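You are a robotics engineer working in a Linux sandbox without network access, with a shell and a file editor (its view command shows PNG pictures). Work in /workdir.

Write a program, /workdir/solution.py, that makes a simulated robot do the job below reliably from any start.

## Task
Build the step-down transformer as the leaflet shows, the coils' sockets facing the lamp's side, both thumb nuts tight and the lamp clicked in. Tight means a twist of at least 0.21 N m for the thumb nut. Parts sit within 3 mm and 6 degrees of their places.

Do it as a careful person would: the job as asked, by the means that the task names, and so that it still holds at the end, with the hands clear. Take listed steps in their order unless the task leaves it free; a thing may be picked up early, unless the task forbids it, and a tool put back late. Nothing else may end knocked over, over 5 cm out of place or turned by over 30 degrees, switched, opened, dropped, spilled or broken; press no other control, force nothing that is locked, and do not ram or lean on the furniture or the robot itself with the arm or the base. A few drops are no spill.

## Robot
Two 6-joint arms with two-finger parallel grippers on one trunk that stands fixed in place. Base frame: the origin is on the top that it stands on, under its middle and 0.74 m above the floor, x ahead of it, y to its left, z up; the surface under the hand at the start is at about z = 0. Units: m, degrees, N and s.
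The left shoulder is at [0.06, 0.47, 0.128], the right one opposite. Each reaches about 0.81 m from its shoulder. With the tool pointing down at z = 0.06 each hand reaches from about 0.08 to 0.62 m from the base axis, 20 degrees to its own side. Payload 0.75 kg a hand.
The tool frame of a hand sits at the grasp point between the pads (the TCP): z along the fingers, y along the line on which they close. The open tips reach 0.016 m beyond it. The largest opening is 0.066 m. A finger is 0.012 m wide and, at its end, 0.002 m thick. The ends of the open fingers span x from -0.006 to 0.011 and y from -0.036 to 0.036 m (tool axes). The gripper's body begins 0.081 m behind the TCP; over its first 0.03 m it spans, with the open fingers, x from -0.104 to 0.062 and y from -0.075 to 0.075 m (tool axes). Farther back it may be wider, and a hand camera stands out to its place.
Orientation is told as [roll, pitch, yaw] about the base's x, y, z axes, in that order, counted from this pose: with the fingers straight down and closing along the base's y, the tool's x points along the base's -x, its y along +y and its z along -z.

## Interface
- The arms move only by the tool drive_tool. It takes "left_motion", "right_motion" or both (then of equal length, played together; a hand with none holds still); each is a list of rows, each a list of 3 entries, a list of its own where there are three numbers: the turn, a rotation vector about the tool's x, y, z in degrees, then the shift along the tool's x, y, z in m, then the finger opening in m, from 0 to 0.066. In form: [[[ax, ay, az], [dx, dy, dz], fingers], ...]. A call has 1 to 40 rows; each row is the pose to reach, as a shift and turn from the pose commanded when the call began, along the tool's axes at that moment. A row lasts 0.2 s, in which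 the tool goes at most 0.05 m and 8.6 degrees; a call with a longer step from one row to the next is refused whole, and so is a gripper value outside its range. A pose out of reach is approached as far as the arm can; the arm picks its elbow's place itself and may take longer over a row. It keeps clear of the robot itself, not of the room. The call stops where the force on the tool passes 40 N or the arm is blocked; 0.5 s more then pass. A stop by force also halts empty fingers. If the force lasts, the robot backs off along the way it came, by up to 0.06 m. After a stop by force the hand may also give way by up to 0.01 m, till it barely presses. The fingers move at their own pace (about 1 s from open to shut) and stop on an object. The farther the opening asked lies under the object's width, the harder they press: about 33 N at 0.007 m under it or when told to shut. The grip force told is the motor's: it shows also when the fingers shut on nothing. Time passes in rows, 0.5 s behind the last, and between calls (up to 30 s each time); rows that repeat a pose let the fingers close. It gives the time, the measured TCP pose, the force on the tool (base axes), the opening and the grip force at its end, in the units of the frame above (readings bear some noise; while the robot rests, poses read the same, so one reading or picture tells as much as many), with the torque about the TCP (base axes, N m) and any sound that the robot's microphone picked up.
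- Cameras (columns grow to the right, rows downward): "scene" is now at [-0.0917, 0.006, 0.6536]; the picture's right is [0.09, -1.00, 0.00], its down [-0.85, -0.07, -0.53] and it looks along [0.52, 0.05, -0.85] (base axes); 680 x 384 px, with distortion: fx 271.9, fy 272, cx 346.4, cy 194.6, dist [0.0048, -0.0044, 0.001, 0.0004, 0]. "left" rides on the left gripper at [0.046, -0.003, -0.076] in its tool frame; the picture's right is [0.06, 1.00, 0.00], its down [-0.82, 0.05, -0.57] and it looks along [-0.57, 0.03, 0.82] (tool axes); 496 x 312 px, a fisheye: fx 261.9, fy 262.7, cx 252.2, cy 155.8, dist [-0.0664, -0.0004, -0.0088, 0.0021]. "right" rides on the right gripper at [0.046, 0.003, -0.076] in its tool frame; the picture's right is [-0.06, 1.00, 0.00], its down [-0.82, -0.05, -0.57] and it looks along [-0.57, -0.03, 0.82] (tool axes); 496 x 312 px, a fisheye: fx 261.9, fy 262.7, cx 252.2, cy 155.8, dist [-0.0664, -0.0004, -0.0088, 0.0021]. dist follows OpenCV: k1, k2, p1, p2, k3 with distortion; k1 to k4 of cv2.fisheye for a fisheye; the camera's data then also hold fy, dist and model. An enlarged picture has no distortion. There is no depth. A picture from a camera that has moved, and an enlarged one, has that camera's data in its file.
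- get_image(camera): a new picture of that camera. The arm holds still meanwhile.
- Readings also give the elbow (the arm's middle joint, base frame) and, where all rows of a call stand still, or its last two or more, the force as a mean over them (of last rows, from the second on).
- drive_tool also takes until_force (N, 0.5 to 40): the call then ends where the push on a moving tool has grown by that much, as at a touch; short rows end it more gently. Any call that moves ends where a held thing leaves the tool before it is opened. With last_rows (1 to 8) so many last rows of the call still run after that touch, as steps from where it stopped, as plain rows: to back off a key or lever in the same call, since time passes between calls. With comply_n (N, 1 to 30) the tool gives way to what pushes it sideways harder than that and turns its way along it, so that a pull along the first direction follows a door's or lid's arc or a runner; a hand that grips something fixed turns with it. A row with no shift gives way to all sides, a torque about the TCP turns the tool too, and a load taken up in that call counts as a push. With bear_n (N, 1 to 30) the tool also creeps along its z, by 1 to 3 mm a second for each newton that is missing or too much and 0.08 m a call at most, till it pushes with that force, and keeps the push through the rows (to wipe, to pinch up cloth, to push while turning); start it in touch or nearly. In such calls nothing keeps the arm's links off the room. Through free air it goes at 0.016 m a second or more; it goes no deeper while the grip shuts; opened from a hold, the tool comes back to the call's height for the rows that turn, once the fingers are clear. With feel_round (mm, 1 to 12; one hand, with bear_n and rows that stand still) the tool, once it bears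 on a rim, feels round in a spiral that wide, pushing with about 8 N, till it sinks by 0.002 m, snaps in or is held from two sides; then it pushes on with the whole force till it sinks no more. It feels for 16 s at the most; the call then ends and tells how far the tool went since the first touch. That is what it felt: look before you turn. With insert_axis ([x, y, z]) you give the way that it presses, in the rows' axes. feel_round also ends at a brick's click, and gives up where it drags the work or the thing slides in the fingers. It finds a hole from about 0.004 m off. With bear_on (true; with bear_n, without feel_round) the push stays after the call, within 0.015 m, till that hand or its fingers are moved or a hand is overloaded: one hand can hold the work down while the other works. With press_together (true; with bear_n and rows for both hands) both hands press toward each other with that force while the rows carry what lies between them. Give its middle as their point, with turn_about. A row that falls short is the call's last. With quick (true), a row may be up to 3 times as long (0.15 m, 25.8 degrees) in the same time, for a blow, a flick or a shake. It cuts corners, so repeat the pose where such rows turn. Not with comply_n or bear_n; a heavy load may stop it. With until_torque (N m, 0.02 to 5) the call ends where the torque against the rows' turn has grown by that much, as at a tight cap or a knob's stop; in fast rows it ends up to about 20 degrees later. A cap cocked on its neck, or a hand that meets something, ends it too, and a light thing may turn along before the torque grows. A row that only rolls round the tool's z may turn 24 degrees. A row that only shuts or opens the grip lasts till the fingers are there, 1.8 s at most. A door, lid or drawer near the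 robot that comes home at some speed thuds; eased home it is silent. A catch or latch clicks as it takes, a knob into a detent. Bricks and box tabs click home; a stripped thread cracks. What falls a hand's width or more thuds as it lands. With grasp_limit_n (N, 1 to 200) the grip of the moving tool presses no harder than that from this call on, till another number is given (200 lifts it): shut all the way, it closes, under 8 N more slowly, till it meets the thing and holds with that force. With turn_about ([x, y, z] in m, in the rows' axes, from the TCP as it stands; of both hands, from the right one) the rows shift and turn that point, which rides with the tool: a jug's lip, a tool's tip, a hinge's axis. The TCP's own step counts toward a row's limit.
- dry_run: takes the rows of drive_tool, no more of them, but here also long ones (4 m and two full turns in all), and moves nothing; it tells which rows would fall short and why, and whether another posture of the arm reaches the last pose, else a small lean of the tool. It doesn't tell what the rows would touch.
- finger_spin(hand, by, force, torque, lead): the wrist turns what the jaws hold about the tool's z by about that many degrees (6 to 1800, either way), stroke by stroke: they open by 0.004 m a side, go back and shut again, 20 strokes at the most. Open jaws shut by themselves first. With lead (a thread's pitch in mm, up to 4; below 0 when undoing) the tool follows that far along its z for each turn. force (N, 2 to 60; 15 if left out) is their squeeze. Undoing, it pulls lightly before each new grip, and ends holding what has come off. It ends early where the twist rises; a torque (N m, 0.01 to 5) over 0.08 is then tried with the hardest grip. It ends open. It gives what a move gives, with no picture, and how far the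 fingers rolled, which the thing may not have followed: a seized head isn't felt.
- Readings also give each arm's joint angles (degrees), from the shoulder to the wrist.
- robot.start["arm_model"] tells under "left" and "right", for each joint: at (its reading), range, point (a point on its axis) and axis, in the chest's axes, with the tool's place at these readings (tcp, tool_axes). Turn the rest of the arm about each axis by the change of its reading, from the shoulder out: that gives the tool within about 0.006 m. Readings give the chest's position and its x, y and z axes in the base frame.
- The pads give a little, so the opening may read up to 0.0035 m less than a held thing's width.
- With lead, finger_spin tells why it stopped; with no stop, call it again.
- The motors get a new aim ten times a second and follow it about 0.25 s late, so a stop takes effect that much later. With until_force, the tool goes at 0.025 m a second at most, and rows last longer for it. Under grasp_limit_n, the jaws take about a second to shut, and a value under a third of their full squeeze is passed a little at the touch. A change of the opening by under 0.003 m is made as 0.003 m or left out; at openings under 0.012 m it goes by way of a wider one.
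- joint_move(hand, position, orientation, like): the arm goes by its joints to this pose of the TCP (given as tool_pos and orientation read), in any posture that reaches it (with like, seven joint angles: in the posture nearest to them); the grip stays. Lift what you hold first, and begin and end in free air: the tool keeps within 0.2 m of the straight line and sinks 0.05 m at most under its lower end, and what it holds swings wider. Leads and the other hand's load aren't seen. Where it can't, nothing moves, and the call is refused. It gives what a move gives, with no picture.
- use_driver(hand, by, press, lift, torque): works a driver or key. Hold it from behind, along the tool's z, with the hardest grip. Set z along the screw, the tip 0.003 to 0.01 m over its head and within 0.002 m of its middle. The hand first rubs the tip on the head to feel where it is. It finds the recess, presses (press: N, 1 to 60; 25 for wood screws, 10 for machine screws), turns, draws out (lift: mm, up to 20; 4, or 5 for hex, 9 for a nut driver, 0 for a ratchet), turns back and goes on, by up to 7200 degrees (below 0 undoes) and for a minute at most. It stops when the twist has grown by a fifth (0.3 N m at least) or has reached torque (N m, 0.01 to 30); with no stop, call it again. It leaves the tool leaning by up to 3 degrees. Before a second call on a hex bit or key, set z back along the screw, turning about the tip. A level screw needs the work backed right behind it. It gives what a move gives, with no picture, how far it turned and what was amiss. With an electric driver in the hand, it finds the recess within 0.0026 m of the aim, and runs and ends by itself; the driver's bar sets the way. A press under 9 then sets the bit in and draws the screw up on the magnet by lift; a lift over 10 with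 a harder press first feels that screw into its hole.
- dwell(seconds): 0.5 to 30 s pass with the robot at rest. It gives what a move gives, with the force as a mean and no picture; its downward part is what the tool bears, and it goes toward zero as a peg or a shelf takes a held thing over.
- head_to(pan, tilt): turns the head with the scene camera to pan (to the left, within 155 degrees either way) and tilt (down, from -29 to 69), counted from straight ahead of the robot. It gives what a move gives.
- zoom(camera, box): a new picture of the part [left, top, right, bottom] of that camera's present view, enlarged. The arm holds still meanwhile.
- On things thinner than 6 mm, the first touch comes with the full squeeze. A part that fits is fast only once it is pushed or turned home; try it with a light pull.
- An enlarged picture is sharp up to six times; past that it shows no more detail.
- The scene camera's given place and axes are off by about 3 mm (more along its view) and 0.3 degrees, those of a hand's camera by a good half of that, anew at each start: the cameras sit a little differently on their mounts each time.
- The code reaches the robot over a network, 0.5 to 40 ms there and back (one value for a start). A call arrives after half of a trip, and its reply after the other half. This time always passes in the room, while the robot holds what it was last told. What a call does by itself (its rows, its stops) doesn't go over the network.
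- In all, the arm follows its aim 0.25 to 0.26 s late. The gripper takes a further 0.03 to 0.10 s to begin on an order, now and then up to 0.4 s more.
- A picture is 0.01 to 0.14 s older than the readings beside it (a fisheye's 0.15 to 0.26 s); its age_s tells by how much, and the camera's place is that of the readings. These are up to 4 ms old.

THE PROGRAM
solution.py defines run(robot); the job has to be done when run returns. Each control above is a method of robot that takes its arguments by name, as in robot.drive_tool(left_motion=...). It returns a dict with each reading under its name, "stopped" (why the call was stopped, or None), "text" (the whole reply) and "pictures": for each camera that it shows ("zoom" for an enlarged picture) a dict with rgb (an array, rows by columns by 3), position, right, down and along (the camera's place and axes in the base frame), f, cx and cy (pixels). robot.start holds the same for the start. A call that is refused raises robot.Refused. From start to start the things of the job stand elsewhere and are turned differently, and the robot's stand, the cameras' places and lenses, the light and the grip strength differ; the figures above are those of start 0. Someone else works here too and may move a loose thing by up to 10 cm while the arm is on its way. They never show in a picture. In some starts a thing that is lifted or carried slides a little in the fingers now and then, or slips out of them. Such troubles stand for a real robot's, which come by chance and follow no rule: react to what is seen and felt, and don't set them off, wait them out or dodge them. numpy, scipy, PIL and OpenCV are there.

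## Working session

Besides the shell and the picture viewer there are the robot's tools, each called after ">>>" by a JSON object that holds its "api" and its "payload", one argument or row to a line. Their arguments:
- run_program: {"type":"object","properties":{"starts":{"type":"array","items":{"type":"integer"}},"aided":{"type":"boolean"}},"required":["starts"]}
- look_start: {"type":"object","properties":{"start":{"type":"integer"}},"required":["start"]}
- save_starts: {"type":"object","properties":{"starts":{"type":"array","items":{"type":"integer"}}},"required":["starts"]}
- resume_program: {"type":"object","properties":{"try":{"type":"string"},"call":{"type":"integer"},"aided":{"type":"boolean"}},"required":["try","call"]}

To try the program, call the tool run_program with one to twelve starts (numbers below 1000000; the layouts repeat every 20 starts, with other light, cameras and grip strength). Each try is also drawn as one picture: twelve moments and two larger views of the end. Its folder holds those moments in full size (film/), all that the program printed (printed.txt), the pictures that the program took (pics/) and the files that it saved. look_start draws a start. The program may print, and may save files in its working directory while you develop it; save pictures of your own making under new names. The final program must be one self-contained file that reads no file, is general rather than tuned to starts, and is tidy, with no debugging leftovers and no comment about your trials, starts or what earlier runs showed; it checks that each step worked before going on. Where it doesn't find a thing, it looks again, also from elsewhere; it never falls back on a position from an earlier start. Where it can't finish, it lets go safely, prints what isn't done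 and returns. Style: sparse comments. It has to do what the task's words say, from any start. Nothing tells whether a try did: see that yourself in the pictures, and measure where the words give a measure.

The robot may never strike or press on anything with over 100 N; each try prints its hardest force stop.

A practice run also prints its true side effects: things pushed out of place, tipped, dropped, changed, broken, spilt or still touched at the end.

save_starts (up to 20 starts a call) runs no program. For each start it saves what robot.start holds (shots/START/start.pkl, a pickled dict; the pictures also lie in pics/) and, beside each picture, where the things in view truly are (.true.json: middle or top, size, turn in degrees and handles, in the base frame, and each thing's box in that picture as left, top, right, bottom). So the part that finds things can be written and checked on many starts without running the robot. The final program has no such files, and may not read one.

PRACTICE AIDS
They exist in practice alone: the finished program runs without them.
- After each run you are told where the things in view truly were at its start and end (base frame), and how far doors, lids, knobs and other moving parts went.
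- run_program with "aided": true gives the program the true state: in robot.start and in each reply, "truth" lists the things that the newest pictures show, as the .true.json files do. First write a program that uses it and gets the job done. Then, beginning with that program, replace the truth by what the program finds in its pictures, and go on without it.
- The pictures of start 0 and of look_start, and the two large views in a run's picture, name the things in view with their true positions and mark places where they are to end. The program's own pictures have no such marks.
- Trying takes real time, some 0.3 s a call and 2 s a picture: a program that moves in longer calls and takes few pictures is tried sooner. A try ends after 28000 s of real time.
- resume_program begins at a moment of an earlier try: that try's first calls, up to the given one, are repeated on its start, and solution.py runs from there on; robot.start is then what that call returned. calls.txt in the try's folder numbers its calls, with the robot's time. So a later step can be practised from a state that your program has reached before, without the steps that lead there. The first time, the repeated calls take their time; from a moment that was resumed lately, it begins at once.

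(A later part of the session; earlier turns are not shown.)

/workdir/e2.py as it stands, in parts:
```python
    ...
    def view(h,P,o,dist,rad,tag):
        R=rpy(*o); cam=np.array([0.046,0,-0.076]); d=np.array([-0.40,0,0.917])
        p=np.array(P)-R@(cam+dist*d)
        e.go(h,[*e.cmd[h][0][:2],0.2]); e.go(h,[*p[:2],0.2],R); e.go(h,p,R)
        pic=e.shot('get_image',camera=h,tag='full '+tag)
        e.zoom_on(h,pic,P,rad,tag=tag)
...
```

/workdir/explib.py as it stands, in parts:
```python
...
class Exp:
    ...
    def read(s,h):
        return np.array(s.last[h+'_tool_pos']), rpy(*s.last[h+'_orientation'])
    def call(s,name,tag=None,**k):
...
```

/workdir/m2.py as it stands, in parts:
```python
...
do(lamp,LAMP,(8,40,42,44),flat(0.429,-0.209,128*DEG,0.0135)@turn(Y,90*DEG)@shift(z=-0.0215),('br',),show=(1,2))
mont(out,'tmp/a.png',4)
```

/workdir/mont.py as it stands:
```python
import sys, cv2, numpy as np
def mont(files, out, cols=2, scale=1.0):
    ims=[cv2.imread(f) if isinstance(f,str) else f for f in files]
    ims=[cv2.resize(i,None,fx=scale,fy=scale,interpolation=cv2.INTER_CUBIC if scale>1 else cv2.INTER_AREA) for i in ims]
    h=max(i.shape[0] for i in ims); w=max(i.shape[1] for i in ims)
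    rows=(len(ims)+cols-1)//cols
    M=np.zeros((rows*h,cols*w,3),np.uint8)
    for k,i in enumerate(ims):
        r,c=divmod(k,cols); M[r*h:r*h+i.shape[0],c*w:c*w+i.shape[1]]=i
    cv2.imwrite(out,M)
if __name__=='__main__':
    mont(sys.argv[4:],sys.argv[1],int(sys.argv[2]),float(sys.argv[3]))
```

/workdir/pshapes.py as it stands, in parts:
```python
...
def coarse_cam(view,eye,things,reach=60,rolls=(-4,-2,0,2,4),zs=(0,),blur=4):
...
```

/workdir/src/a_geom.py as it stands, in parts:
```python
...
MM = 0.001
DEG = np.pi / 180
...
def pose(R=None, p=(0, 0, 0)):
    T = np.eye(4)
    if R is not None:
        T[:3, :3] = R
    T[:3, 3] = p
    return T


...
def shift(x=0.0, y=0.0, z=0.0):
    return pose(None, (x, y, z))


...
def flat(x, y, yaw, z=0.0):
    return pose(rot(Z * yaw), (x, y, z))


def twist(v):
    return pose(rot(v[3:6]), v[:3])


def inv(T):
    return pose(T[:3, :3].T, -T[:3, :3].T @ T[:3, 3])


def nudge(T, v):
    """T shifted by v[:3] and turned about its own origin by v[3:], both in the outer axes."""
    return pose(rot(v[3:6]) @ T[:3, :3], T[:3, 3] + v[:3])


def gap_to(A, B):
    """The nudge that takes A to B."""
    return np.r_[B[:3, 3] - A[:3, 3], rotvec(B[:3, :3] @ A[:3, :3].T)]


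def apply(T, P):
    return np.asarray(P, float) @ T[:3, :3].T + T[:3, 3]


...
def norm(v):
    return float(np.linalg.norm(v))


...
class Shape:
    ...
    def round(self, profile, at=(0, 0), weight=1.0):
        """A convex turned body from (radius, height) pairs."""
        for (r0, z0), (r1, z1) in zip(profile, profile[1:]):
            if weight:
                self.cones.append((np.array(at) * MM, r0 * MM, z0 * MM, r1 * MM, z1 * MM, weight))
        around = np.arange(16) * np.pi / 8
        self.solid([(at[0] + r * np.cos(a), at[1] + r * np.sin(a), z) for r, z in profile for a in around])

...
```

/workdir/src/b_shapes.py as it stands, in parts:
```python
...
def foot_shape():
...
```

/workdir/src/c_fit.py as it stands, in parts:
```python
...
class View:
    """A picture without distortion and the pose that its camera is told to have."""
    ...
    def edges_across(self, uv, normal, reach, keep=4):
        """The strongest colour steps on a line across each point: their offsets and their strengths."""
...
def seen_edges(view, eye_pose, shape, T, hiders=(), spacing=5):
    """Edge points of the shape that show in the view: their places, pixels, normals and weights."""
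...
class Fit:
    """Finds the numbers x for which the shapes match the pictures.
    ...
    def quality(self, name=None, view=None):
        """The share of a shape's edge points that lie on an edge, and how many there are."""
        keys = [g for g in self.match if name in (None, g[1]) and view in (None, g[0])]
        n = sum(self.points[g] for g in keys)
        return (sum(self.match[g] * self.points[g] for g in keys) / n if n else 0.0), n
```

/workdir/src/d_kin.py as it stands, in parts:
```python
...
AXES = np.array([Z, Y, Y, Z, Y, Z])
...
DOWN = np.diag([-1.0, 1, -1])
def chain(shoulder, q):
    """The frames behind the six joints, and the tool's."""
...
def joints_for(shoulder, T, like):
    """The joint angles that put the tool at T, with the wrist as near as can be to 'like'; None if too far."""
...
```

>>> {"api": "run_program", "payload": {
  "starts": [1,7,14],
  "aided": true
}}

```text
start 1: the program ran to its end; ended at 374 s after 318 calls; force stops 0; side effects: none; picture: runs/005_start1/film.png
truly, at the start (base frame, m): horseshoe core middle [0.098, 0.068, 0.038], turned 133.0 degrees; red coil middle [0.296, 0.284, 0.025], turned 140.0 degrees; blue coil middle [0.321, -0.335, 0.025], turned -51.0 degrees; core yoke middle [0.263, -0.107, 0.01], turned -98.0 degrees; clamp bar middle [0.145, 0.25, 0.005], turned 69.0 degrees; thumb nut middle [0.149, -0.101, 0.009], turned -15.0 degrees; thumb nut middle [0.355, -0.19, 0.009], turned 157.0 degrees; plug-in lamp middle [0.429, -0.209, 0.014], turned 128.0 degrees; transformer foot middle [0.295, 0.1, 0.066], turned -90.0 degrees; leaflet middle [0.564, 0.147, 0.133], turned -88.0 degrees; green coil middle [0.37, 0.4, 0.025], turned -82.0 degrees
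truly, at the end (base frame, m): horseshoe core middle [0.098, 0.068, 0.038], turned 133.0 degrees; red coil middle [0.296, 0.284, 0.025], turned 140.0 degrees; blue coil middle [0.321, -0.335, 0.025], turned -51.0 degrees; core yoke middle [0.263, -0.107, 0.01], turned -98.0 degrees; clamp bar middle [0.145, 0.25, 0.005], turned 69.0 degrees; thumb nut middle [0.149, -0.101, 0.009], turned -15.0 degrees; thumb nut middle [0.355, -0.19, 0.009], turned 157.0 degrees; plug-in lamp middle [0.429, -0.209, 0.014], turned 128.0 degrees; green coil middle [0.37, 0.4, 0.025], turned -82.0 degrees
74.4] err [  2.2 -35.6 -30.6] [ -0.1   1.9 -22.6] F [3.9, 9.6, 2.0] gap 0.066 
276  right cmd [240.9  53.6 220. ] err [  9.  -34.1 -24.2] [  0.4   1.9 -22.8] F [-5.3, -13.7, -5.1] gap 0.066 
277  right cmd [224.3  58.6 180.7] err [ 12.5 -26.1 -29.8] [ -0.    2.1 -23. ] F [3.0, 10.1, 2.0] gap 0.066 
280  right cmd [219.1  65.4 193.3] err [ 13.9 -26.1 -35.7] [ -1.1   2.2 -22.8] F [0.2, 0.4, -3.0] gap 0.066 
282  right cmd [225.5  53.4 220. ] err [  8.8 -26.3 -24.5] [  0.5   2.1 -23.4] F [-5.3, -14.2, -6.2] gap 0.066 
283  right cmd [232.   41.5 194.7] err [  0.8 -24.5 -31.8] [ -0.3   2.1 -23.1] F [3.8, 12.7, 2.8] gap 0.066 
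286  right cmd [197.2  35.5 168.1] err [  2.5 -15.6 -22.3] [  0.4   1.7 -23.3] F [-3.0, -12.3, -2.4] gap 0.066 
288  right cmd [208.2  68.6 220. ] err [ 18.8 -21.3 -24.1] [  0.5   1.9 -23. ] F [-1.5, -5.7, -1.3] gap 0.066 
289  right cmd [219.3 101.7 208.9] err [ 30.3 -25.5 -33.3] [ -0.6   2.  -22.9] F [5.4, 13.6, 3.0] gap 0.066 
292  right cmd [246.7  76.9 171.5] err [ 16.  -32.8 -24.1] [  1.    1.9 -22.6] F [0.6, 4.4, 2.0] gap 0.066 
294  right cmd [254.4  53.7 220. ] err [  8.5 -38.6 -25.2] [  0.5   1.9 -23.6] F [-1.9, -6.1, -2.7] gap 0.066 
295  right cmd [262.1  30.5 199. ] err [ -5.7 -35.2 -32.3] [ -0.3   2.2 -22.5] F [4.8, 12.7, 2.0] gap 0.066 
298  right cmd [259.9  10.2 209. ] err [-11.6 -32.1 -31.7] [  0.1   1.9 -23.3] F [5.3, 10.9, 3.1] gap 0.066 
300  right cmd [231.2  32.  220. ] err [  1.  -27.5 -23.7] [  0.4   1.9 -23.6] F [-2.1, -7.5, -2.2] gap 0.066 
301  right cmd [202.4  53.9 222.2] err [ 11.4 -18.2 -22.2] [  0.4   2.  -23.1] F [-1.8, -11.1, -3.3] gap 0.066 
304  right cmd [208.9  57.8 228.2] err [ 12.5 -17.4 -32.7] [ -0.3   1.7 -23.2] F [2.9, 15.7, 3.9] gap 0.066 
306  right cmd [252.8  26.1 222.8] err [ -0.5 -33.2 -32.4] [  0.2   1.7 -23.3] F [5.1, 12.5, 3.0] gap 0.066 
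307  right cmd [296.7  -5.6 217.3] err [-21.6 -47.2 -31.9] [ -0.    2.2 -23.1] F [5.5, 11.0, 2.7] gap 0.066 
310  right cmd [295.5   2.9 226.4] err [-16.3 -51.7 -35.2] [ -0.5   2.8 -23.3] F [0.3, -0.2, -2.3] gap 0.066 
312  right cmd [291.3  18.1 220. ] err [-12.6 -48.5 -26. ] [  0.4   2.  -22.5] F [-3.3, -6.9, -1.1] gap 0.066 
313  right cmd [287.1  33.4 177.7] err [ -3.6 -47.2 -30.9] [  0.2   2.5 -23.2] F [3.2, 7.8, 0.2] gap 0.066 
316  right cmd [274.4  30.8 201.7] err [ -3.4 -47.6 -36.7] [ -0.8   2.6 -23.2] F [1.2, -0.2, -3.0] gap 0.066 
318  right cmd [ 250. -470.  280.] err [-192.    10.6  -35.4] [  1.4   2.  -24. ] F [1.1, 1.4, -3.3] gap 0.066

start 7: the program ran to its end; ended at 349 s after 318 calls; force stops 0; side effects: none; picture: runs/005_start7/film.png
truly, at the start (base frame, m): horseshoe core middle [0.415, 0.069, 0.038], turned -151.0 degrees; red coil middle [0.172, 0.077, 0.025], turned 165.0 degrees; blue coil middle [0.385, -0.342, 0.025], turned -40.0 degrees; core yoke middle [0.136, -0.029, 0.01], turned -169.0 degrees; clamp bar middle [0.182, 0.264, 0.005], turned -46.0 degrees; thumb nut middle [0.535, -0.206, 0.009], turned -110.0 degrees; thumb nut middle [0.37, -0.188, 0.009], turned -13.0 degrees; plug-in lamp middle [0.258, -0.174, 0.014], turned 62.0 degrees; transformer foot middle [0.295, 0.05, 0.066], turned -90.0 degrees; leaflet middle [0.578, 0.096, 0.133], turned -91.0 degrees; green coil middle [0.37, 0.35, 0.025], turned -82.0 degrees
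truly, at the end (base frame, m): horseshoe core middle [0.415, 0.069, 0.038], turned -151.0 degrees; red coil middle [0.172, 0.077, 0.025], turned 165.0 degrees; blue coil middle [0.385, -0.342, 0.025], turned -40.0 degrees; core yoke middle [0.136, -0.029, 0.01], turned -169.0 degrees; clamp bar middle [0.182, 0.264, 0.005], turned -46.0 degrees; thumb nut middle [0.535, -0.206, 0.009], turned -110.0 degrees; thumb nut middle [0.37, -0.188, 0.009], turned -13.0 degrees; plug-in lamp middle [0.258, -0.174, 0.014], turned 62.0 degrees; green coil middle [0.37, 0.35, 0.025], turned -82.0 degrees
 41.3] [ 11.4   6.8 -35.8] F [-2.3, -8.6, -4.5] gap 0.0659 
276  right cmd [243.1 -37.5 220. ] err [-13.1 -63.3  24.9] [ 11.1   6.7 -36. ] F [2.9, 7.8, 3.1] gap 0.0659 
277  right cmd [287.5 -74.7 190.9] err [-46.2 -75.6  15.1] [ 11.5   6.9 -35.7] F [2.5, 6.0, 2.3] gap 0.0659 
280  right cmd [260.6 -62.2 186.1] err [-33.  -67.8  20.6] [ 11.4   7.  -36.4] F [-2.4, -5.3, -3.2] gap 0.0659 
282  right cmd [245.9 -28.3 220. ] err [-11.6 -70.7  28.3] [ 11.4   6.7 -35. ] F [-4.2, -6.0, -4.4] gap 0.0659 
283  right cmd [231.2   5.7 221.9] err [ 15.9 -71.4  36.2] [ 11.3   7.  -36.5] F [-3.6, -7.1, -4.1] gap 0.0659 
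286  right cmd [257.5 -11.6 215.1] err [ -1.1 -76.8  35.7] [ 12.2   6.9 -36. ] F [-0.2, 0.2, 3.4] gap 0.0659 
288  right cmd [244.7 -27.9 224.4] err [ -4.3 -68.3  27.4] [ 10.9   6.8 -35.9] F [5.5, 7.0, 3.6] gap 0.0659 
289  right cmd [231.9 -44.1 233.8] err [-14.8 -63.4  28.7] [ 11.4   7.  -35.9] F [-3.5, -7.2, -5.1] gap 0.0659 
292  right cmd [236.5 -21.4 228.8] err [ -3.2 -70.2  32.6] [ 11.5   7.1 -35.8] F [-2.3, -8.1, -5.0] gap 0.0659 
294  right cmd [257.6 -17.8 220. ] err [ -3.9 -75.5  25.3] [ 10.8   6.7 -36.2] F [4.4, 7.5, 4.5] gap 0.0659 
295  right cmd [278.7 -14.2 192.2] err [ -8.8 -84.3  30.1] [ 12.    6.8 -35.8] F [0.2, -0.7, 1.4] gap 0.0659 
298  right cmd [256.4  13.6 222.4] err [ 15.8 -85.3  23.4] [ 10.2   7.2 -36. ] F [1.7, 0.7, -1.9] gap 0.0659 
300  right cmd [281.1   3.2 220. ] err [  1.4 -96.   28.3] [ 11.5   6.9 -35.3] F [-2.9, -3.7, -3.1] gap 0.0659 
301  right cmd [305.8  -7.3 211.2] err [  -5.3 -104.6   19.3] [ 11.    7.4 -36.4] F [4.5, 8.5, 2.5] gap 0.0659 
304  right cmd [280.4  15.8 180.5] err [  8.6 -93.   31.2] [ 11.6   7.1 -36.3] F [-1.4, -4.5, -1.9] gap 0.0659 
306  right cmd [289.7  -0.3 220. ] err [  -1.1 -101.    15.9] [ 10.    7.2 -35.5] F [-0.4, 1.2, -3.8] gap 0.0659 
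307  right cmd [299.1 -16.4 221. ] err [-11.7 -99.5  18.8] [ 10.9   7.2 -35.9] F [4.8, 7.8, 2.8] gap 0.0659 
310  right cmd [264.6 -16.6 195.1] err [ -8.9 -79.6  29.3] [ 11.2   6.8 -36.3] F [-4.9, -7.3, -3.7] gap 0.0659 
312  right cmd [251.8 -13.7 220. ] err [  0.  -77.6  26.2] [ 10.7   7.2 -35.8] F [-1.5, -3.6, -4.7] gap 0.0659 
313  right cmd [239.  -10.8 222.3] err [  6.6 -70.   31.2] [ 10.6   7.  -34.6] F [2.2, 3.8, -0.4] gap 0.0659 
316  right cmd [240.3 -20.7 247.1] err [  4.6 -65.4  15.9] [  8.8   4.3 -31.3] F [1.8, 5.5, 0.2] gap 0.0659 
318  right cmd [ 250. -470.  280.] err [-190.5   69.8  -32.9] [ 17.    6.7 -45.2] F [0.6, 0.4, 4.2] gap 0.0659

start 14: the program ran to its end; ended at 348 s after 318 calls; force stops 0; side effects: none; picture: runs/005_start14/film.png
truly, at the start (base frame, m): horseshoe core middle [0.22, -0.01, 0.038], turned -52.0 degrees; red coil middle [0.355, 0.13, 0.025], turned 24.0 degrees; blue coil middle [0.473, -0.158, 0.025], turned 96.0 degrees; core yoke middle [0.412, -0.326, 0.01], turned 138.0 degrees; clamp bar middle [0.233, 0.259, 0.005], turned 114.0 degrees; thumb nut middle [0.263, -0.241, 0.009], turned -175.0 degrees; thumb nut middle [0.494, -0.374, 0.009], turned -66.0 degrees; plug-in lamp middle [0.209, -0.132, 0.014], turned 139.0 degrees; transformer foot middle [0.345, -0.05, 0.066], turned -90.0 degrees; green coil middle [0.42, 0.25, 0.025], turned -82.0 degrees; leaflet middle [0.616, -0.013, 0.133], turned -90.0 degrees
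truly, at the end (base frame, m): horseshoe core middle [0.22, -0.01, 0.038], turned -52.0 degrees; red coil middle [0.355, 0.13, 0.025], turned 24.0 degrees; blue coil middle [0.473, -0.158, 0.025], turned 96.0 degrees; core yoke middle [0.412, -0.326, 0.01], turned 138.0 degrees; clamp bar middle [0.233, 0.259, 0.005], turned 114.0 degrees; thumb nut middle [0.263, -0.241, 0.009], turned -175.0 degrees; thumb nut middle [0.494, -0.374, 0.009], turned -66.0 degrees; plug-in lamp middle [0.209, -0.132, 0.014], turned 139.0 degrees; green coil middle [0.42, 0.25, 0.025], turned -82.0 degrees
] [-1.9  1.7  0.1] F [-0.4, 1.0, -3.5] gap 0.0661 
274  right cmd [ 363.  -112.9  278.7] err [  2.3   0.5 -11.5] [-1.8  1.9 -0.1] F [2.6, 3.1, 0.1] gap 0.0661 
276  right cmd [311.2 -56.  230.2] err [-0.  -1.7 -2.2] [-1.1  0.5  0.5] F [-5.7, -9.9, -4.6] gap 0.0661 
277  right cmd [259.5   1.  181.6] err [-0.4 -3.6 -2. ] [-1.1  0.7  0.4] F [-3.6, -9.1, -3.8] gap 0.0661 
280  right cmd [290.4  -5.6 193.1] err [ -3.2   1.9 -10.9] [-1.9  1.1  0.6] F [2.2, 6.2, 0.2] gap 0.0661 
282  right cmd [337.7 -80.2 220. ] err [-2.1 -0.4 -1.8] [-0.9  0.6 -0.2] F [-7.0, -8.9, -4.9] gap 0.0661 
283  right cmd [ 385.  -154.8  231.4] err [-0.3  3.3 -7.1] [-1.2  1.2  0.2] F [7.3, 8.7, 3.3] gap 0.0661 
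286  right cmd [ 395.4 -185.1  257.8] err [ 0.5  2.4 -9.9] [-1.5  1.7  0.1] F [2.0, 1.5, -0.8] gap 0.0661 
288  right cmd [ 355.6 -139.1  225.3] err [ 3.3  0.6 -6.3] [-1.5  1.2  0.5] F [6.2, 6.9, 3.4] gap 0.0661 
289  right cmd [315.8 -93.2 192.7] err [ 0.5  0.4 -6.2] [-1.3  0.9  0.4] F [6.3, 6.5, 0.8] gap 0.0661 
292  right cmd [316.7 -95.  192.4] err [-2.8 -1.8 -1.5] [-1.2  0.9  0.3] F [-6.7, -5.6, -2.9] gap 0.0661 
294  right cmd [ 320.6 -111.5  222.6] err [-0.6 -2.4 -1.6] [-1.2  1.2 -0.3] F [-5.4, -7.2, -4.2] gap 0.0661 
295  right cmd [ 324.5 -128.   252.8] err [-1.2  2.2 -9. ] [-2.1  1.6  0. ] F [-1.5, -1.4, -4.3] gap 0.0661 
298  right cmd [ 298.8 -114.8  248.8] err [ 0.4 -2.6 -0.3] [-1.1  0.4 -0.3] F [-5.5, -9.0, -5.0] gap 0.0661 
300  right cmd [ 334.  -109.   221.9] err [-3.5  1.   0.2] [-0.6  0.9  1.1] F [-3.4, -4.8, -0.9] gap 0.0661 
301  right cmd [ 369.3 -103.3  195. ] err [-3.2  1.3 -1.7] [-0.9  0.9  0.2] F [-9.2, -11.2, -4.9] gap 0.0661 
304  right cmd [ 358.5 -109.6  224.8] err [  1.7   1.2 -13.7] [-2.1  1.9 -0.2] F [-0.2, 0.4, -4.7] gap 0.0661 
306  right cmd [322.7 -79.8 220. ] err [ 2.8  1.2 -8.3] [-1.7  1.   0.4] F [7.8, 10.9, 4.2] gap 0.0661 
307  right cmd [286.9 -50.1 185.7] err [ 0.9 -0.3 -2.4] [-0.9  0.8  0.5] F [3.2, 5.8, 2.1] gap 0.0661 
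310  right cmd [303.6 -81.9 165. ] err [-2.7  0.6  2.9] [-0.4  0.3  0.7] F [-0.7, -1.8, 0.7] gap 0.0661 
312  right cmd [308.3 -90.8 220. ] err [ -1.7   0.7 -11. ] [-1.9  1.3  0. ] F [1.3, 1.4, -1.9] gap 0.0661 
313  right cmd [313.1 -99.7 241.2] err [ 0.2  2.5 -6.8] [-1.3  1.2  0.8] F [7.1, 7.1, 3.3] gap 0.0661 
316  right cmd [ 332.2 -121.   231.1] err [-3.  -0.3 -0.9] [-0.7  0.7  1. ] F [-5.9, -4.2, -4.0] gap 0.0661 
318  right cmd [ 250. -470.  280.] err [3.2 1.8 4.7] [ 0.3  0.8 -0.2] F [4.2, 1.1, 4.0] gap 0.0661
```

```bash
cd /workdir; cat > dev.py <<'EOF'
import glob, pickle, time, sys
for f in sorted(glob.glob('src/[a-y]_*.py')): exec(compile(open(f).read(),f,'exec'))
from mont import mont
np.set_printoptions(precision=2,suppress=True,linewidth=170)
U=np.array([MM]*3+[DEG]*3)
def overlay(view,eye,things,hiders=(),scale=1,gamma=0.7):
    im=(255*(view.rgb[:,:,::-1]/255.)**gamma).astype('u1'); im=cv2.resize(im,None,fx=scale,fy=scale,interpolation=cv2.INTER_CUBIC)
    for s,T in things:
        P,uv,n,w=seen_edges(view,eye,s,T,list(things)+list(hiders))
        if not len(P): continue
        off,st=view.edges_across(uv,n,2.5); hit=(st*(abs(off)<1.2)).max(1)
        for p,h in zip(uv,hit):
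            q=((p+0.5)*scale-0.5)*8
            cv2.circle(im,(int(q[0]),int(q[1])),7,(0,255,0) if h>0.4 else (255,0,255),-1,cv2.LINE_AA,3)
    return im
def tool_of(st,h): return pose(Rotation.from_euler('xyz',st[h+'_orientation'],degrees=True).as_matrix()@DOWN,st[h+'_tool_pos'])
def q_of(st,h):
    q=np.delete(st[h+'_joint angles'],2)*DEG
    return q*[-1,1,1,-1,1,-1] if h=='left' else q
EOF
cat > m3.py <<'EOF'
from dev import *
for s in (1,7,14):
    L=pickle.load(open(f'runs/005_start{s}/log.pkl','rb')); prev={'left':0,'right':0}
    for i,(n,tag,k,st,cmd,dt) in enumerate(L):
        if n!='drive_tool': continue
        h='left' if 'left_motion' in k else 'right'
        g=gap_to(pose(cmd[h][1],cmd[h][0]),tool_of(st,h))/U
        if abs(norm(g[3:])-prev[h])>2.5 or st['stopped']: print(s,i,h,g,q_of(st,h)/DEG,st['stopped'],[l for l in st['text'].split('\n') if not l.startswith(('left_','right_','chest','head','t:'))])
        prev[h]=norm(g[3:])
EOF
python3 m3.py
cat > m4.py <<'EOF'
from dev import *
from pshapes import coarse_cam
foot=foot_shape(); out={}
for s in (1,7,14):
    P=pickle.load(open(f'runs/005_start{s}/pics.pkl','rb'))
    t=[t for t in P[0]['st']['truth'] if t['name']=='transformer foot'][0]; T=flat(*t['centre'][:2],t['yaw']*DEG)
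    for p in P[1:]:
        v=View(p['pic']); E,sc=coarse_cam(v,v.T,[(foot,T)],reach=50,rolls=(-6,-4,-2,0,2,4,6),zs=(-0.005,0.005))
        f=Fit(lambda x:[(v,E@twist(x),[(foot,T)],[])],[.02]*3+[.1]*3,reaches=(10,8,5,3,2.5)); E=E@twist(f.x)
        out.setdefault(s,[]).append(dict(h=p['cam'],st=p['st'],told=v.T,true=E,q=f.quality(),sd=np.sqrt(np.diag(f.cov))/U))
    print(s,np.round([o['q'][0] for o in out[s]],2))
pickle.dump(out,open('tmp/cal.pkl','wb'))
EOF
time python3 m4.py
```

```text
1 167 right [ 18.89 -26.42 -17.8   -0.88   1.77 -17.71] [ 71.   50.5  14.1   1.9 116.6  39.5] None ['right hand out of reach, approached as far as the arm can: row 4 (row 4: the arm is stretched; short by 0.01 m and 5.0 degrees)', "right joints allow a turn about the tool's z of: [130.0, -210.0]"]
1 173 right [ 12.07 -33.33 -22.3    0.37   1.96 -23.31] [ 68.   51.   14.    2.3 115.   42.2] None ['right hand out of reach, approached as far as the arm can: row 16 (row 16: the arm is stretched; short by 0.005 m and 6.0 degrees)', "right joints allow a turn about the tool's z of: [130.0, -210.0]"]
7 180 right [ 29.97 -39.83   6.98  14.63  12.37 -60.16] [ 66.9  49.1  13.6  -5.6 120.6  -2. ] None ['right hand out of reach, approached as far as the arm can: row 3 (row 3: the arm is stretched; short by 0.003 m and 3.0 degrees)', "right joints allow a turn about the tool's z of: [170.0, -170.0]"]
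7 183 right [ 56.1  -61.84  39.29  13.33   9.56 -68.86] [ 67.   49.1  13.7  -5.8 120.2  -2.4] None ['right hand out of reach, approached as far as the arm can: row 1 (row 1: the arm is stretched; short by 0.022 m and 4.0 degrees)', "right joints allow a turn about the tool's z of: [170.0, -170.0]"]
7 216 right [ 55.14 -64.57  50.99  11.28   7.03 -35.75] [ 67.1  22.1  61.   -2.2  80.9 175.1] None ['right hand out of reach, approached as far as the arm can: row 14 (row 14: joint 6 at its end (1 is at the shoulder); short by 0.002 m and 6.0 degrees)', "right joints allow a turn about the tool's z of: [0.0, -350.0]"]
7 315 right [  4.61 -65.45  15.89   8.8    4.25 -31.34] [ 68.  -10.5 103.4 -10.5  49.6 175.4] None ['right hand out of reach, approached as far as the arm can: row 2 (row 2: joint 6 at its end (1 is at the shoulder); short by 0.011 m and 4.0 degrees)', "right joints allow a turn about the tool's z of: [0.0, -350.0]"]
7 317 right [-190.5    69.8   -32.9    16.95    6.69  -45.22] [100.9 -67.9 129.8  -3.7 100.7 145.2] None ["right hand out of reach, approached as far as the arm can: row 13 (row 13: the arm can't take that pose from this posture; short by 0.005 m and 1.0 degrees)", "right joints allow a turn about the tool's z of: [30.0, -330.0]"]
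14 10 left [ 32.93  21.23  -4.66   3.02  -0.31 -31.83] [-61.3  48.9  14.    2.7 119.1  21.9] None ['left hand out of reach, approached as far as the arm can: row 3 (row 3: the arm is stretched; short by 0.005 m and 3.0 degrees)', "left joints allow a turn about the tool's z of: [150.0, -190.0]"]
14 46 left [ 25.02  29.88  -8.5    2.27  -0.85 -24.52] [-62.8  49.   15.    2.3 117.2  12.8] None ['left hand out of reach, approached as far as the arm can: row 9 (row 9: the arm is stretched; short by 0.007 m and 7.0 degrees)', "left joints allow a turn about the tool's z of: [160.0, -180.0]"]
14 58 left [ 22.53  27.45  -3.1    0.2   -3.46 -21.65] [-59.8  47.   17.8   2.9 113.   13.1] None ['left hand out of reach, approached as far as the arm can: row 2 (row 2: the arm is stretched; short by 0.013 m and 4.0 degrees)', "left joints allow a turn about the tool's z of: [160.0, -180.0]"]
14 95 left [32.81  7.47  3.84  3.89 -5.37 -9.35] [-46.8  53.2  15.5 -14.9 114.6  75.1] None ['left hand out of reach, approached as far as the arm can: row 10 (row 10: the arm is stretched; short by 0.006 m and 6.0 degrees)', "left joints allow a turn about the tool's z of: [100.0, -250.0]"]
14 112 left [  8.9   12.37 -21.2    5.68  -4.36 -32.64] [-55.   48.3  19.4   7.6 112.3  30.7] None ['left hand out of reach, approached as far as the arm can: row 13 (row 13: the arm is stretched; short by 0.003 m and 3.0 degrees)', "left joints allow a turn about the tool's z of: [140.0, -200.0]"]Traceback (most recent call last):
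  File "/workdir/m4.py", line 6, in <module>
    t=[t for t in P[0]['st']['truth'] if t['name']=='transformer foot'][0]; T=flat(*t['centre'][:2],t['yaw']*DEG)
      ~~~~~~~~~~~~~~~~~~~~~~~~~~~~~~~~~~~~~~~~~~~~~~~~~~~~~~~~~~~~~~~~~^^^
IndexError: list index out of range

real	0m0.387s
user	0m0.438s
sys	0m0.064s
```

```bash
cd /workdir; sed -i "s|t=\[t for t in P\[0\]\['st'\]\['truth'\]|import json; t=[t for t in json.load(open(f'shots/{s}/pics/000_scene.true.json'))['things']|" m4.py; time python3 m4.py
cat > m5.py <<'EOF'
from dev import *
from scipy.optimize import least_squares
D=pickle.load(open('tmp/cal.pkl','rb'))
def torques(fr,load=0):
    ms=[(fr[1],np.array([0.02,0,0.2]),0.8),(fr[2],np.array([0,0,0.1]),0.32),(fr[3],np.array([0,0,-0.05]),0.41),(fr[4],np.array([0,0,0.05]),0.12),(fr[6],np.array([-0.012,0,-0.11]),0.6)]
    link=[1,2,3,4,5]; t=np.zeros(6)
    for (T,c,m),l in zip(ms,link):
        c=apply(T,c)
        for j in range(l+1): t[j]+=np.cross(c-fr[j][:3,3],[0,0,-9.81*m])@(fr[j][:3,:3]@AXES[j])
    return t
for s in D:
  print('scene',gap_to(D[s][0]['told'],D[s][0]['true'])/U)
  for h,sg in(('left',1),('right',-1)):
    sh=np.array([0.06,0.47*sg,0.128]); O=[o for o in D[s] if o['h']==h and o['q'][0]>0.6 and o['q'][1]>300]
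    C=inv(tool_of(O[0]['st'],h))@O[0]['told']
    for o in O:
        o['qq']=joints_for(sh,o['told']@inv(C),q_of(o['st'],h)); o['t']=torques(chain(sh,o['qq']))
    print(s,h,len(O),'fk err',np.abs([gap_to(chain(sh,q_of(o['st'],h))[-1],tool_of(o['st'],h))/U for o in O]).max(0),'raw mean',np.mean([gap_to(o['told'],o['true'])/U for o in O],0),'sd',np.std([gap_to(o['told'],o['true'])/U for o in O],0))
    for mode in('off','off+flex'):
        def res(x,pr=True):
            r=[]
            for o in O:
                q=o['qq']+x[:6]*DEG+(x[6:12]*DEG*o['t'] if mode!='off' else 0)
                r.append(gap_to(shift(*x[18:21]*MM)@chain(sh,q)[-1]@C@twist(x[12:18]*U),o['true'])/U)
            r=np.array(r)
            return np.r_[(r/[.5,.5,.5,.15,.15,.15]).ravel(),x[:6]/3,x[6:12]/1,x[12:18]/[1.5,1.5,1.5,.2,.2,.2],x[18:]/1] if pr else r
        x=least_squares(res,np.zeros(21),loss='soft_l1').x; r=res(x,False)
        print('   ',mode,'off',x[:6],'flex',x[6:12],'cam',x[12:18],x[18:],'rms',np.sqrt((r**2).mean(0)))
    for o in O: o['dq']=(joints_for(sh,inv(shift(*x[18:21]*MM))@o['true']@inv(C@twist(x[12:18]*U)),o['qq'])-o['qq'])/DEG
    pickle.dump(O,open(f'tmp/cal_{s}_{h}.pkl','wb'))
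EOF
python3 m5.py
```

```text
1 [0.88 0.61 0.74 0.81 0.77 0.73 0.84 0.82 0.78 0.84 0.67 0.7  0.62 0.66 0.7  0.84 0.8  0.85 0.78 0.82 0.79 0.68 0.72 0.59 0.7  0.83 0.79 0.79 0.84 0.84 0.84 0.84 0.86
 0.81 0.78 0.73 0.65 0.68 0.79 0.71 0.78 0.84 0.82 0.78 0.77 0.84 0.85 0.81 0.82 0.82 0.81 0.78 0.76 0.57 0.6  0.83 0.81 0.73 0.82 0.8  0.77 0.68 0.82 0.74 0.67 0.5
 0.54 0.69 0.73 0.8  0.82 0.65 0.63 0.39 0.3  0.53 0.73 0.61 0.48 0.79 0.78 0.82 0.77 0.83 0.81 0.83 0.8  0.86 0.77 0.74 0.79 0.77 0.74 0.75 0.52 0.73 0.76 0.82 0.79
 0.76 0.82 0.64 0.65 0.85 0.87]
7 [0.89 0.57 0.73 0.83 0.79 0.74 0.69 0.81 0.81 0.84 0.7  0.73 0.3  0.67 0.72 0.85 0.82 0.84 0.8  0.8  0.78 0.68 0.7  0.57 0.64 0.83 0.78 0.79 0.84 0.86 0.84 0.83 0.85
 0.82 0.85 0.75 0.66 0.65 0.75 0.68 0.77 0.85 0.82 0.79 0.78 0.86 0.86 0.82 0.83 0.82 0.83 0.77 0.79 0.58 0.67 0.71 0.66 0.65 0.6  0.82 0.81 0.78 0.71 0.76 0.77 0.83
 0.79 0.74 0.8  0.74 0.72 0.85 0.88 0.54 0.43 0.75 0.81 0.83 0.83 0.78 0.81 0.8  0.76 0.71 0.76 0.83 0.84 0.74 0.75 0.86 0.86 0.8  0.76 0.8  0.71 0.68 0.8  0.8  0.84
 0.67 0.66 0.66 0.78 0.85 0.84]
14 [0.86 0.83 0.87 0.84 0.85 0.85 0.44 0.39 0.41 0.8  0.67 0.8  0.79 0.68 0.78 0.79 0.83 0.8  0.78 0.83 0.82 0.83 0.75 0.78 0.76 0.45 0.23 0.83 0.81 0.5  0.81 0.75 0.75
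 0.71 0.7  0.69 0.71 0.85 0.54 0.83 0.84 0.56 0.4  0.79 0.85 0.78 0.68 0.3  0.27 0.75 0.74 0.46 0.63 0.78 0.78 0.74 0.6  0.69 0.74 0.73 0.64 0.83 0.84 0.79 0.81 0.63
 0.68 0.78 0.76 0.76 0.77 0.7  0.78 0.69 0.61 0.74 0.68 0.74 0.78 0.81 0.71 0.64 0.65 0.78 0.78 0.8  0.74 0.78 0.81 0.8  0.81 0.74 0.76 0.72 0.67 0.75 0.77 0.72 0.84
 0.74 0.76 0.67 0.71 0.83 0.83]
scene [-5.72 -0.92  6.12  0.35 -0.18  0.33]
1 left 51 fk err [0.62 0.71 0.56 0.19 0.11 0.15] raw mean [ 1.29  2.    5.4   1.1  -0.68 -2.74] sd [3.13 1.94 1.41 0.35 0.46 0.23]
    off off [-0.36 -0.09 -0.22  1.16  1.04  2.46] flex [-0.  0.  0.  0. -0.  0.] cam [ 0.47 -0.16 -4.85 -0.25 -0.09 -0.06] [ 2.82 -1.06 -0.54] rms [0.38 0.26 0.4  0.08 0.09 0.05]
    off+flex off [-0.35 -0.21  0.22  1.17  1.06  2.47] flex [-0.    0.01 -0.11  0.23  0.13 -0.33] cam [ 0.49 -0.21 -4.76 -0.25 -0.1  -0.06] [ 2.91 -1.38 -0.65] rms [0.37 0.26 0.39 0.08 0.09 0.05]
real	1m43.746s
user	1m37.674s
sys	0m0.299s
Traceback (most recent call last):
  File "/workdir/m5.py", line 17, in <module>
    o['qq']=joints_for(sh,o['told']@inv(C),q_of(o['st'],h)); o['t']=torques(chain(sh,o['qq']))
                                                                            ~~~~~^^^^^^^^^^^^
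  File "src/d_kin.py", line 16, in chain
    for link, axis, angle in zip(LINKS, AXES, q):
                             ~~~^^^^^^^^^^^^^^^^
TypeError: 'NoneType' object is not iterable
```

```bash
cd /workdir; sed -i "s|o\['q'\]\[1\]>300\]|o['q'][1]>300 and q_of(o['st'],h)[2]>22*DEG]|" m5.py; python3 m5.py
```

```text
scene [-5.72 -0.92  6.12  0.35 -0.18  0.33]
1 left 51 fk err [0.62 0.71 0.56 0.19 0.11 0.15] raw mean [ 1.29  2.    5.4   1.1  -0.68 -2.74] sd [3.13 1.94 1.41 0.35 0.46 0.23]
    off off [-0.36 -0.09 -0.22  1.16  1.04  2.46] flex [-0.  0.  0.  0. -0.  0.] cam [ 0.47 -0.16 -4.85 -0.25 -0.09 -0.06] [ 2.82 -1.06 -0.54] rms [0.38 0.26 0.4  0.08 0.09 0.05]
    off+flex off [-0.35 -0.21  0.22  1.17  1.06  2.47] flex [-0.    0.01 -0.11  0.23  0.13 -0.33] cam [ 0.49 -0.21 -4.76 -0.25 -0.1  -0.06] [ 2.91 -1.38 -0.65] rms [0.37 0.26 0.39 0.08 0.09 0.05]
1 right 43 fk err [0.54 0.58 0.7  0.15 0.11 0.15] raw mean [-6.    0.76 -0.37  2.69  1.66  0.58] sd [1.42 1.76 2.22 0.53 0.35 0.46]
    off off [-0.66  0.16 -0.31  2.79 -1.82 -1.18] flex [ 0.  0.  0. -0.  0.  0.] cam [ 1.48  1.04  0.84 -0.11 -0.01 -0.03] [-8.22 -3.97 -1.2 ] rms [0.26 0.31 0.3  0.09 0.06 0.04]
    off+flex off [-0.67  0.26  0.31  2.79 -1.85 -1.19] flex [ 0.   -0.01 -0.18 -0.03  0.13 -0.11] cam [ 1.48  1.05  0.8  -0.11 -0.01 -0.03] [-8.32 -4.04 -1.08] rms [0.26 0.31 0.29 0.09 0.06 0.04]
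scene [ 0.11  0.43 -0.4   0.   -0.06  0.28]
7 left 47 fk err [0.54 0.54 0.71 0.15 0.1  0.15] raw mean [ 8.89  7.59  3.51  3.78 -0.14 -3.09] sd [2.33 1.86 2.78 0.44 0.45 0.52]
    off off [-0.62 -0.28  0.51  1.78  3.02  2.8 ] flex [ 0.  0. -0. -0.  0. -0.] cam [ 0.21  0.15 -2.58  0.1   0.17  0.11] [12.95 -0.14  0.37] rms [0.32 0.37 0.39 0.08 0.09 0.07]
    off+flex off [-0.6  -0.38  2.55  1.8   3.    2.83] flex [-0.   -0.01 -0.55  0.47  0.27 -0.15] cam [ 0.23  0.11 -2.5   0.1   0.16  0.11] [13.02 -0.73  0.18] rms [0.32 0.37 0.32 0.06 0.08 0.07]
7 right 47 fk err [0.6  0.39 0.8  0.15 0.14 0.14] raw mean [ 5.38 -4.61 -0.09 -1.15  0.19  3.09] sd [1.2  1.25 1.18 0.54 0.51 0.31]
    off off [ 0.08 -0.33  0.24  0.27  1.37 -3.06] flex [-0.  0.  0. -0.  0.  0.] cam [0.97 0.38 0.54 0.05 0.12 0.05] [ 7.56 -0.61 -0.83] rms [0.33 0.33 0.44 0.09 0.08 0.05]
    off+flex off [ 0.08 -0.25  0.8   0.27  1.35 -3.06] flex [-0.   -0.02 -0.15  0.12 -0.02 -0.03] cam [0.97 0.42 0.51 0.05 0.12 0.05] [ 7.53 -0.6  -0.74] rms [0.32 0.33 0.43 0.09 0.08 0.05]
scene [-0.51  0.27 -0.77 -0.21 -0.18  0.05]
14 left 36 fk err [0.58 0.59 0.72 0.16 0.13 0.12] raw mean [-7.46 -2.91 -0.29 -1.55 -0.05  8.14] sd [2.91 4.38 0.98 1.01 1.41 0.31]
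    off off [-0.    0.2  -0.03  0.26 -1.47 -8.35] flex [-0.  0. -0.  0.  0.  0.] cam [ 0.96  1.5  -1.46 -0.05  0.02 -0.01] [-7.17  0.17 -0.71] rms [0.28 0.26 0.39 0.06 0.07 0.05]
    off+flex off [-0.01  0.47 -0.38  0.26 -1.5  -8.36] flex [ 0.   -0.02  0.08 -0.27 -0.16 -0.08] cam [ 0.98  1.62 -1.65 -0.04  0.02 -0.01] [-7.33  0.56 -0.41] rms [0.27 0.25 0.36 0.06 0.07 0.05]
14 right 51 fk err [0.62 0.58 0.86 0.17 0.12 0.17] raw mean [ 3.82 -1.64 -2.65 -2.17  0.18  0.67] sd [1.36 0.76 1.2  0.12 0.42 0.47]
    off off [ 0.34  0.32 -0.43 -1.05  2.11 -0.44] flex [-0. -0.  0. -0. -0. -0.] cam [ 0.44 -1.3   2.63  0.08  0.03  0.01] [ 5.63  0.31 -0.09] rms [0.28 0.21 0.31 0.04 0.06 0.05]
    off+flex off [ 0.34  0.37 -0.14 -1.05  2.09 -0.44] flex [ 0.   -0.01 -0.08  0.2   0.11 -0.  ] cam [ 0.44 -1.38  2.78  0.07  0.02  0.01] [5.61 0.32 0.13] rms [0.28 0.21 0.3  0.04 0.05 0.05]
```

```bash
cd /workdir
cat > m6.py <<'EOF'
from dev import *
import matplotlib; matplotlib.use('Agg'); import matplotlib.pyplot as plt
fig,ax=plt.subplots(4,6,figsize=(20,11))
for r,(s,h) in enumerate(((1,'left'),(7,'left'),(14,'right'),(1,'right'))):
    L=pickle.load(open(f'runs/005_start{s}/log.pkl','rb')); sh=np.array([0.06,0.47 if h=='left' else -0.47,0.128]); D=[]
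    prev=None
    for n,tag,k,st,cmd,dt in L:
        if n!='drive_tool' or h+'_motion' not in k: continue
        if 'out of reach' in st['text']: break
        q=q_of(st,h); T=pose(cmd[h][1],cmd[h][0]); qc=joints_for(sh,T,q)
        rows=k[h+'_motion']; nr=len({str(x) for x in rows})
        if prev is not None and qc is not None:
            g=gap_to(T,prev)*0.25/nr; q2=joints_for(sh,nudge(T,g),q)
            if q2 is not None: D.append((qc,q,qc-q2,len(rows)>nr))
        prev=T
    for j in range(6):
        ax[r,j].scatter([d[0][j]/DEG if j not in(1,) else d[0][1]/DEG for d in D],[(d[1]-d[0])[j]/DEG for d in D],c=[np.clip(d[2][j]/DEG*4,-1,1) for d in D],cmap='coolwarm',s=[14 if d[3] else 4 for d in D]); ax[r,j].set_title(f'{s}{h} j{j}'); ax[r,j].grid()
plt.tight_layout(); plt.savefig('tmp/a.png',dpi=80)
EOF
python3 m6.py
```

```text
Traceback (most recent call last):
  File "/workdir/m6.py", line 2, in <module>
    import matplotlib; matplotlib.use('Agg'); import matplotlib.pyplot as plt
    ^^^^^^^^^^^^^^^^^
ModuleNotFoundError: No module named 'matplotlib'
```

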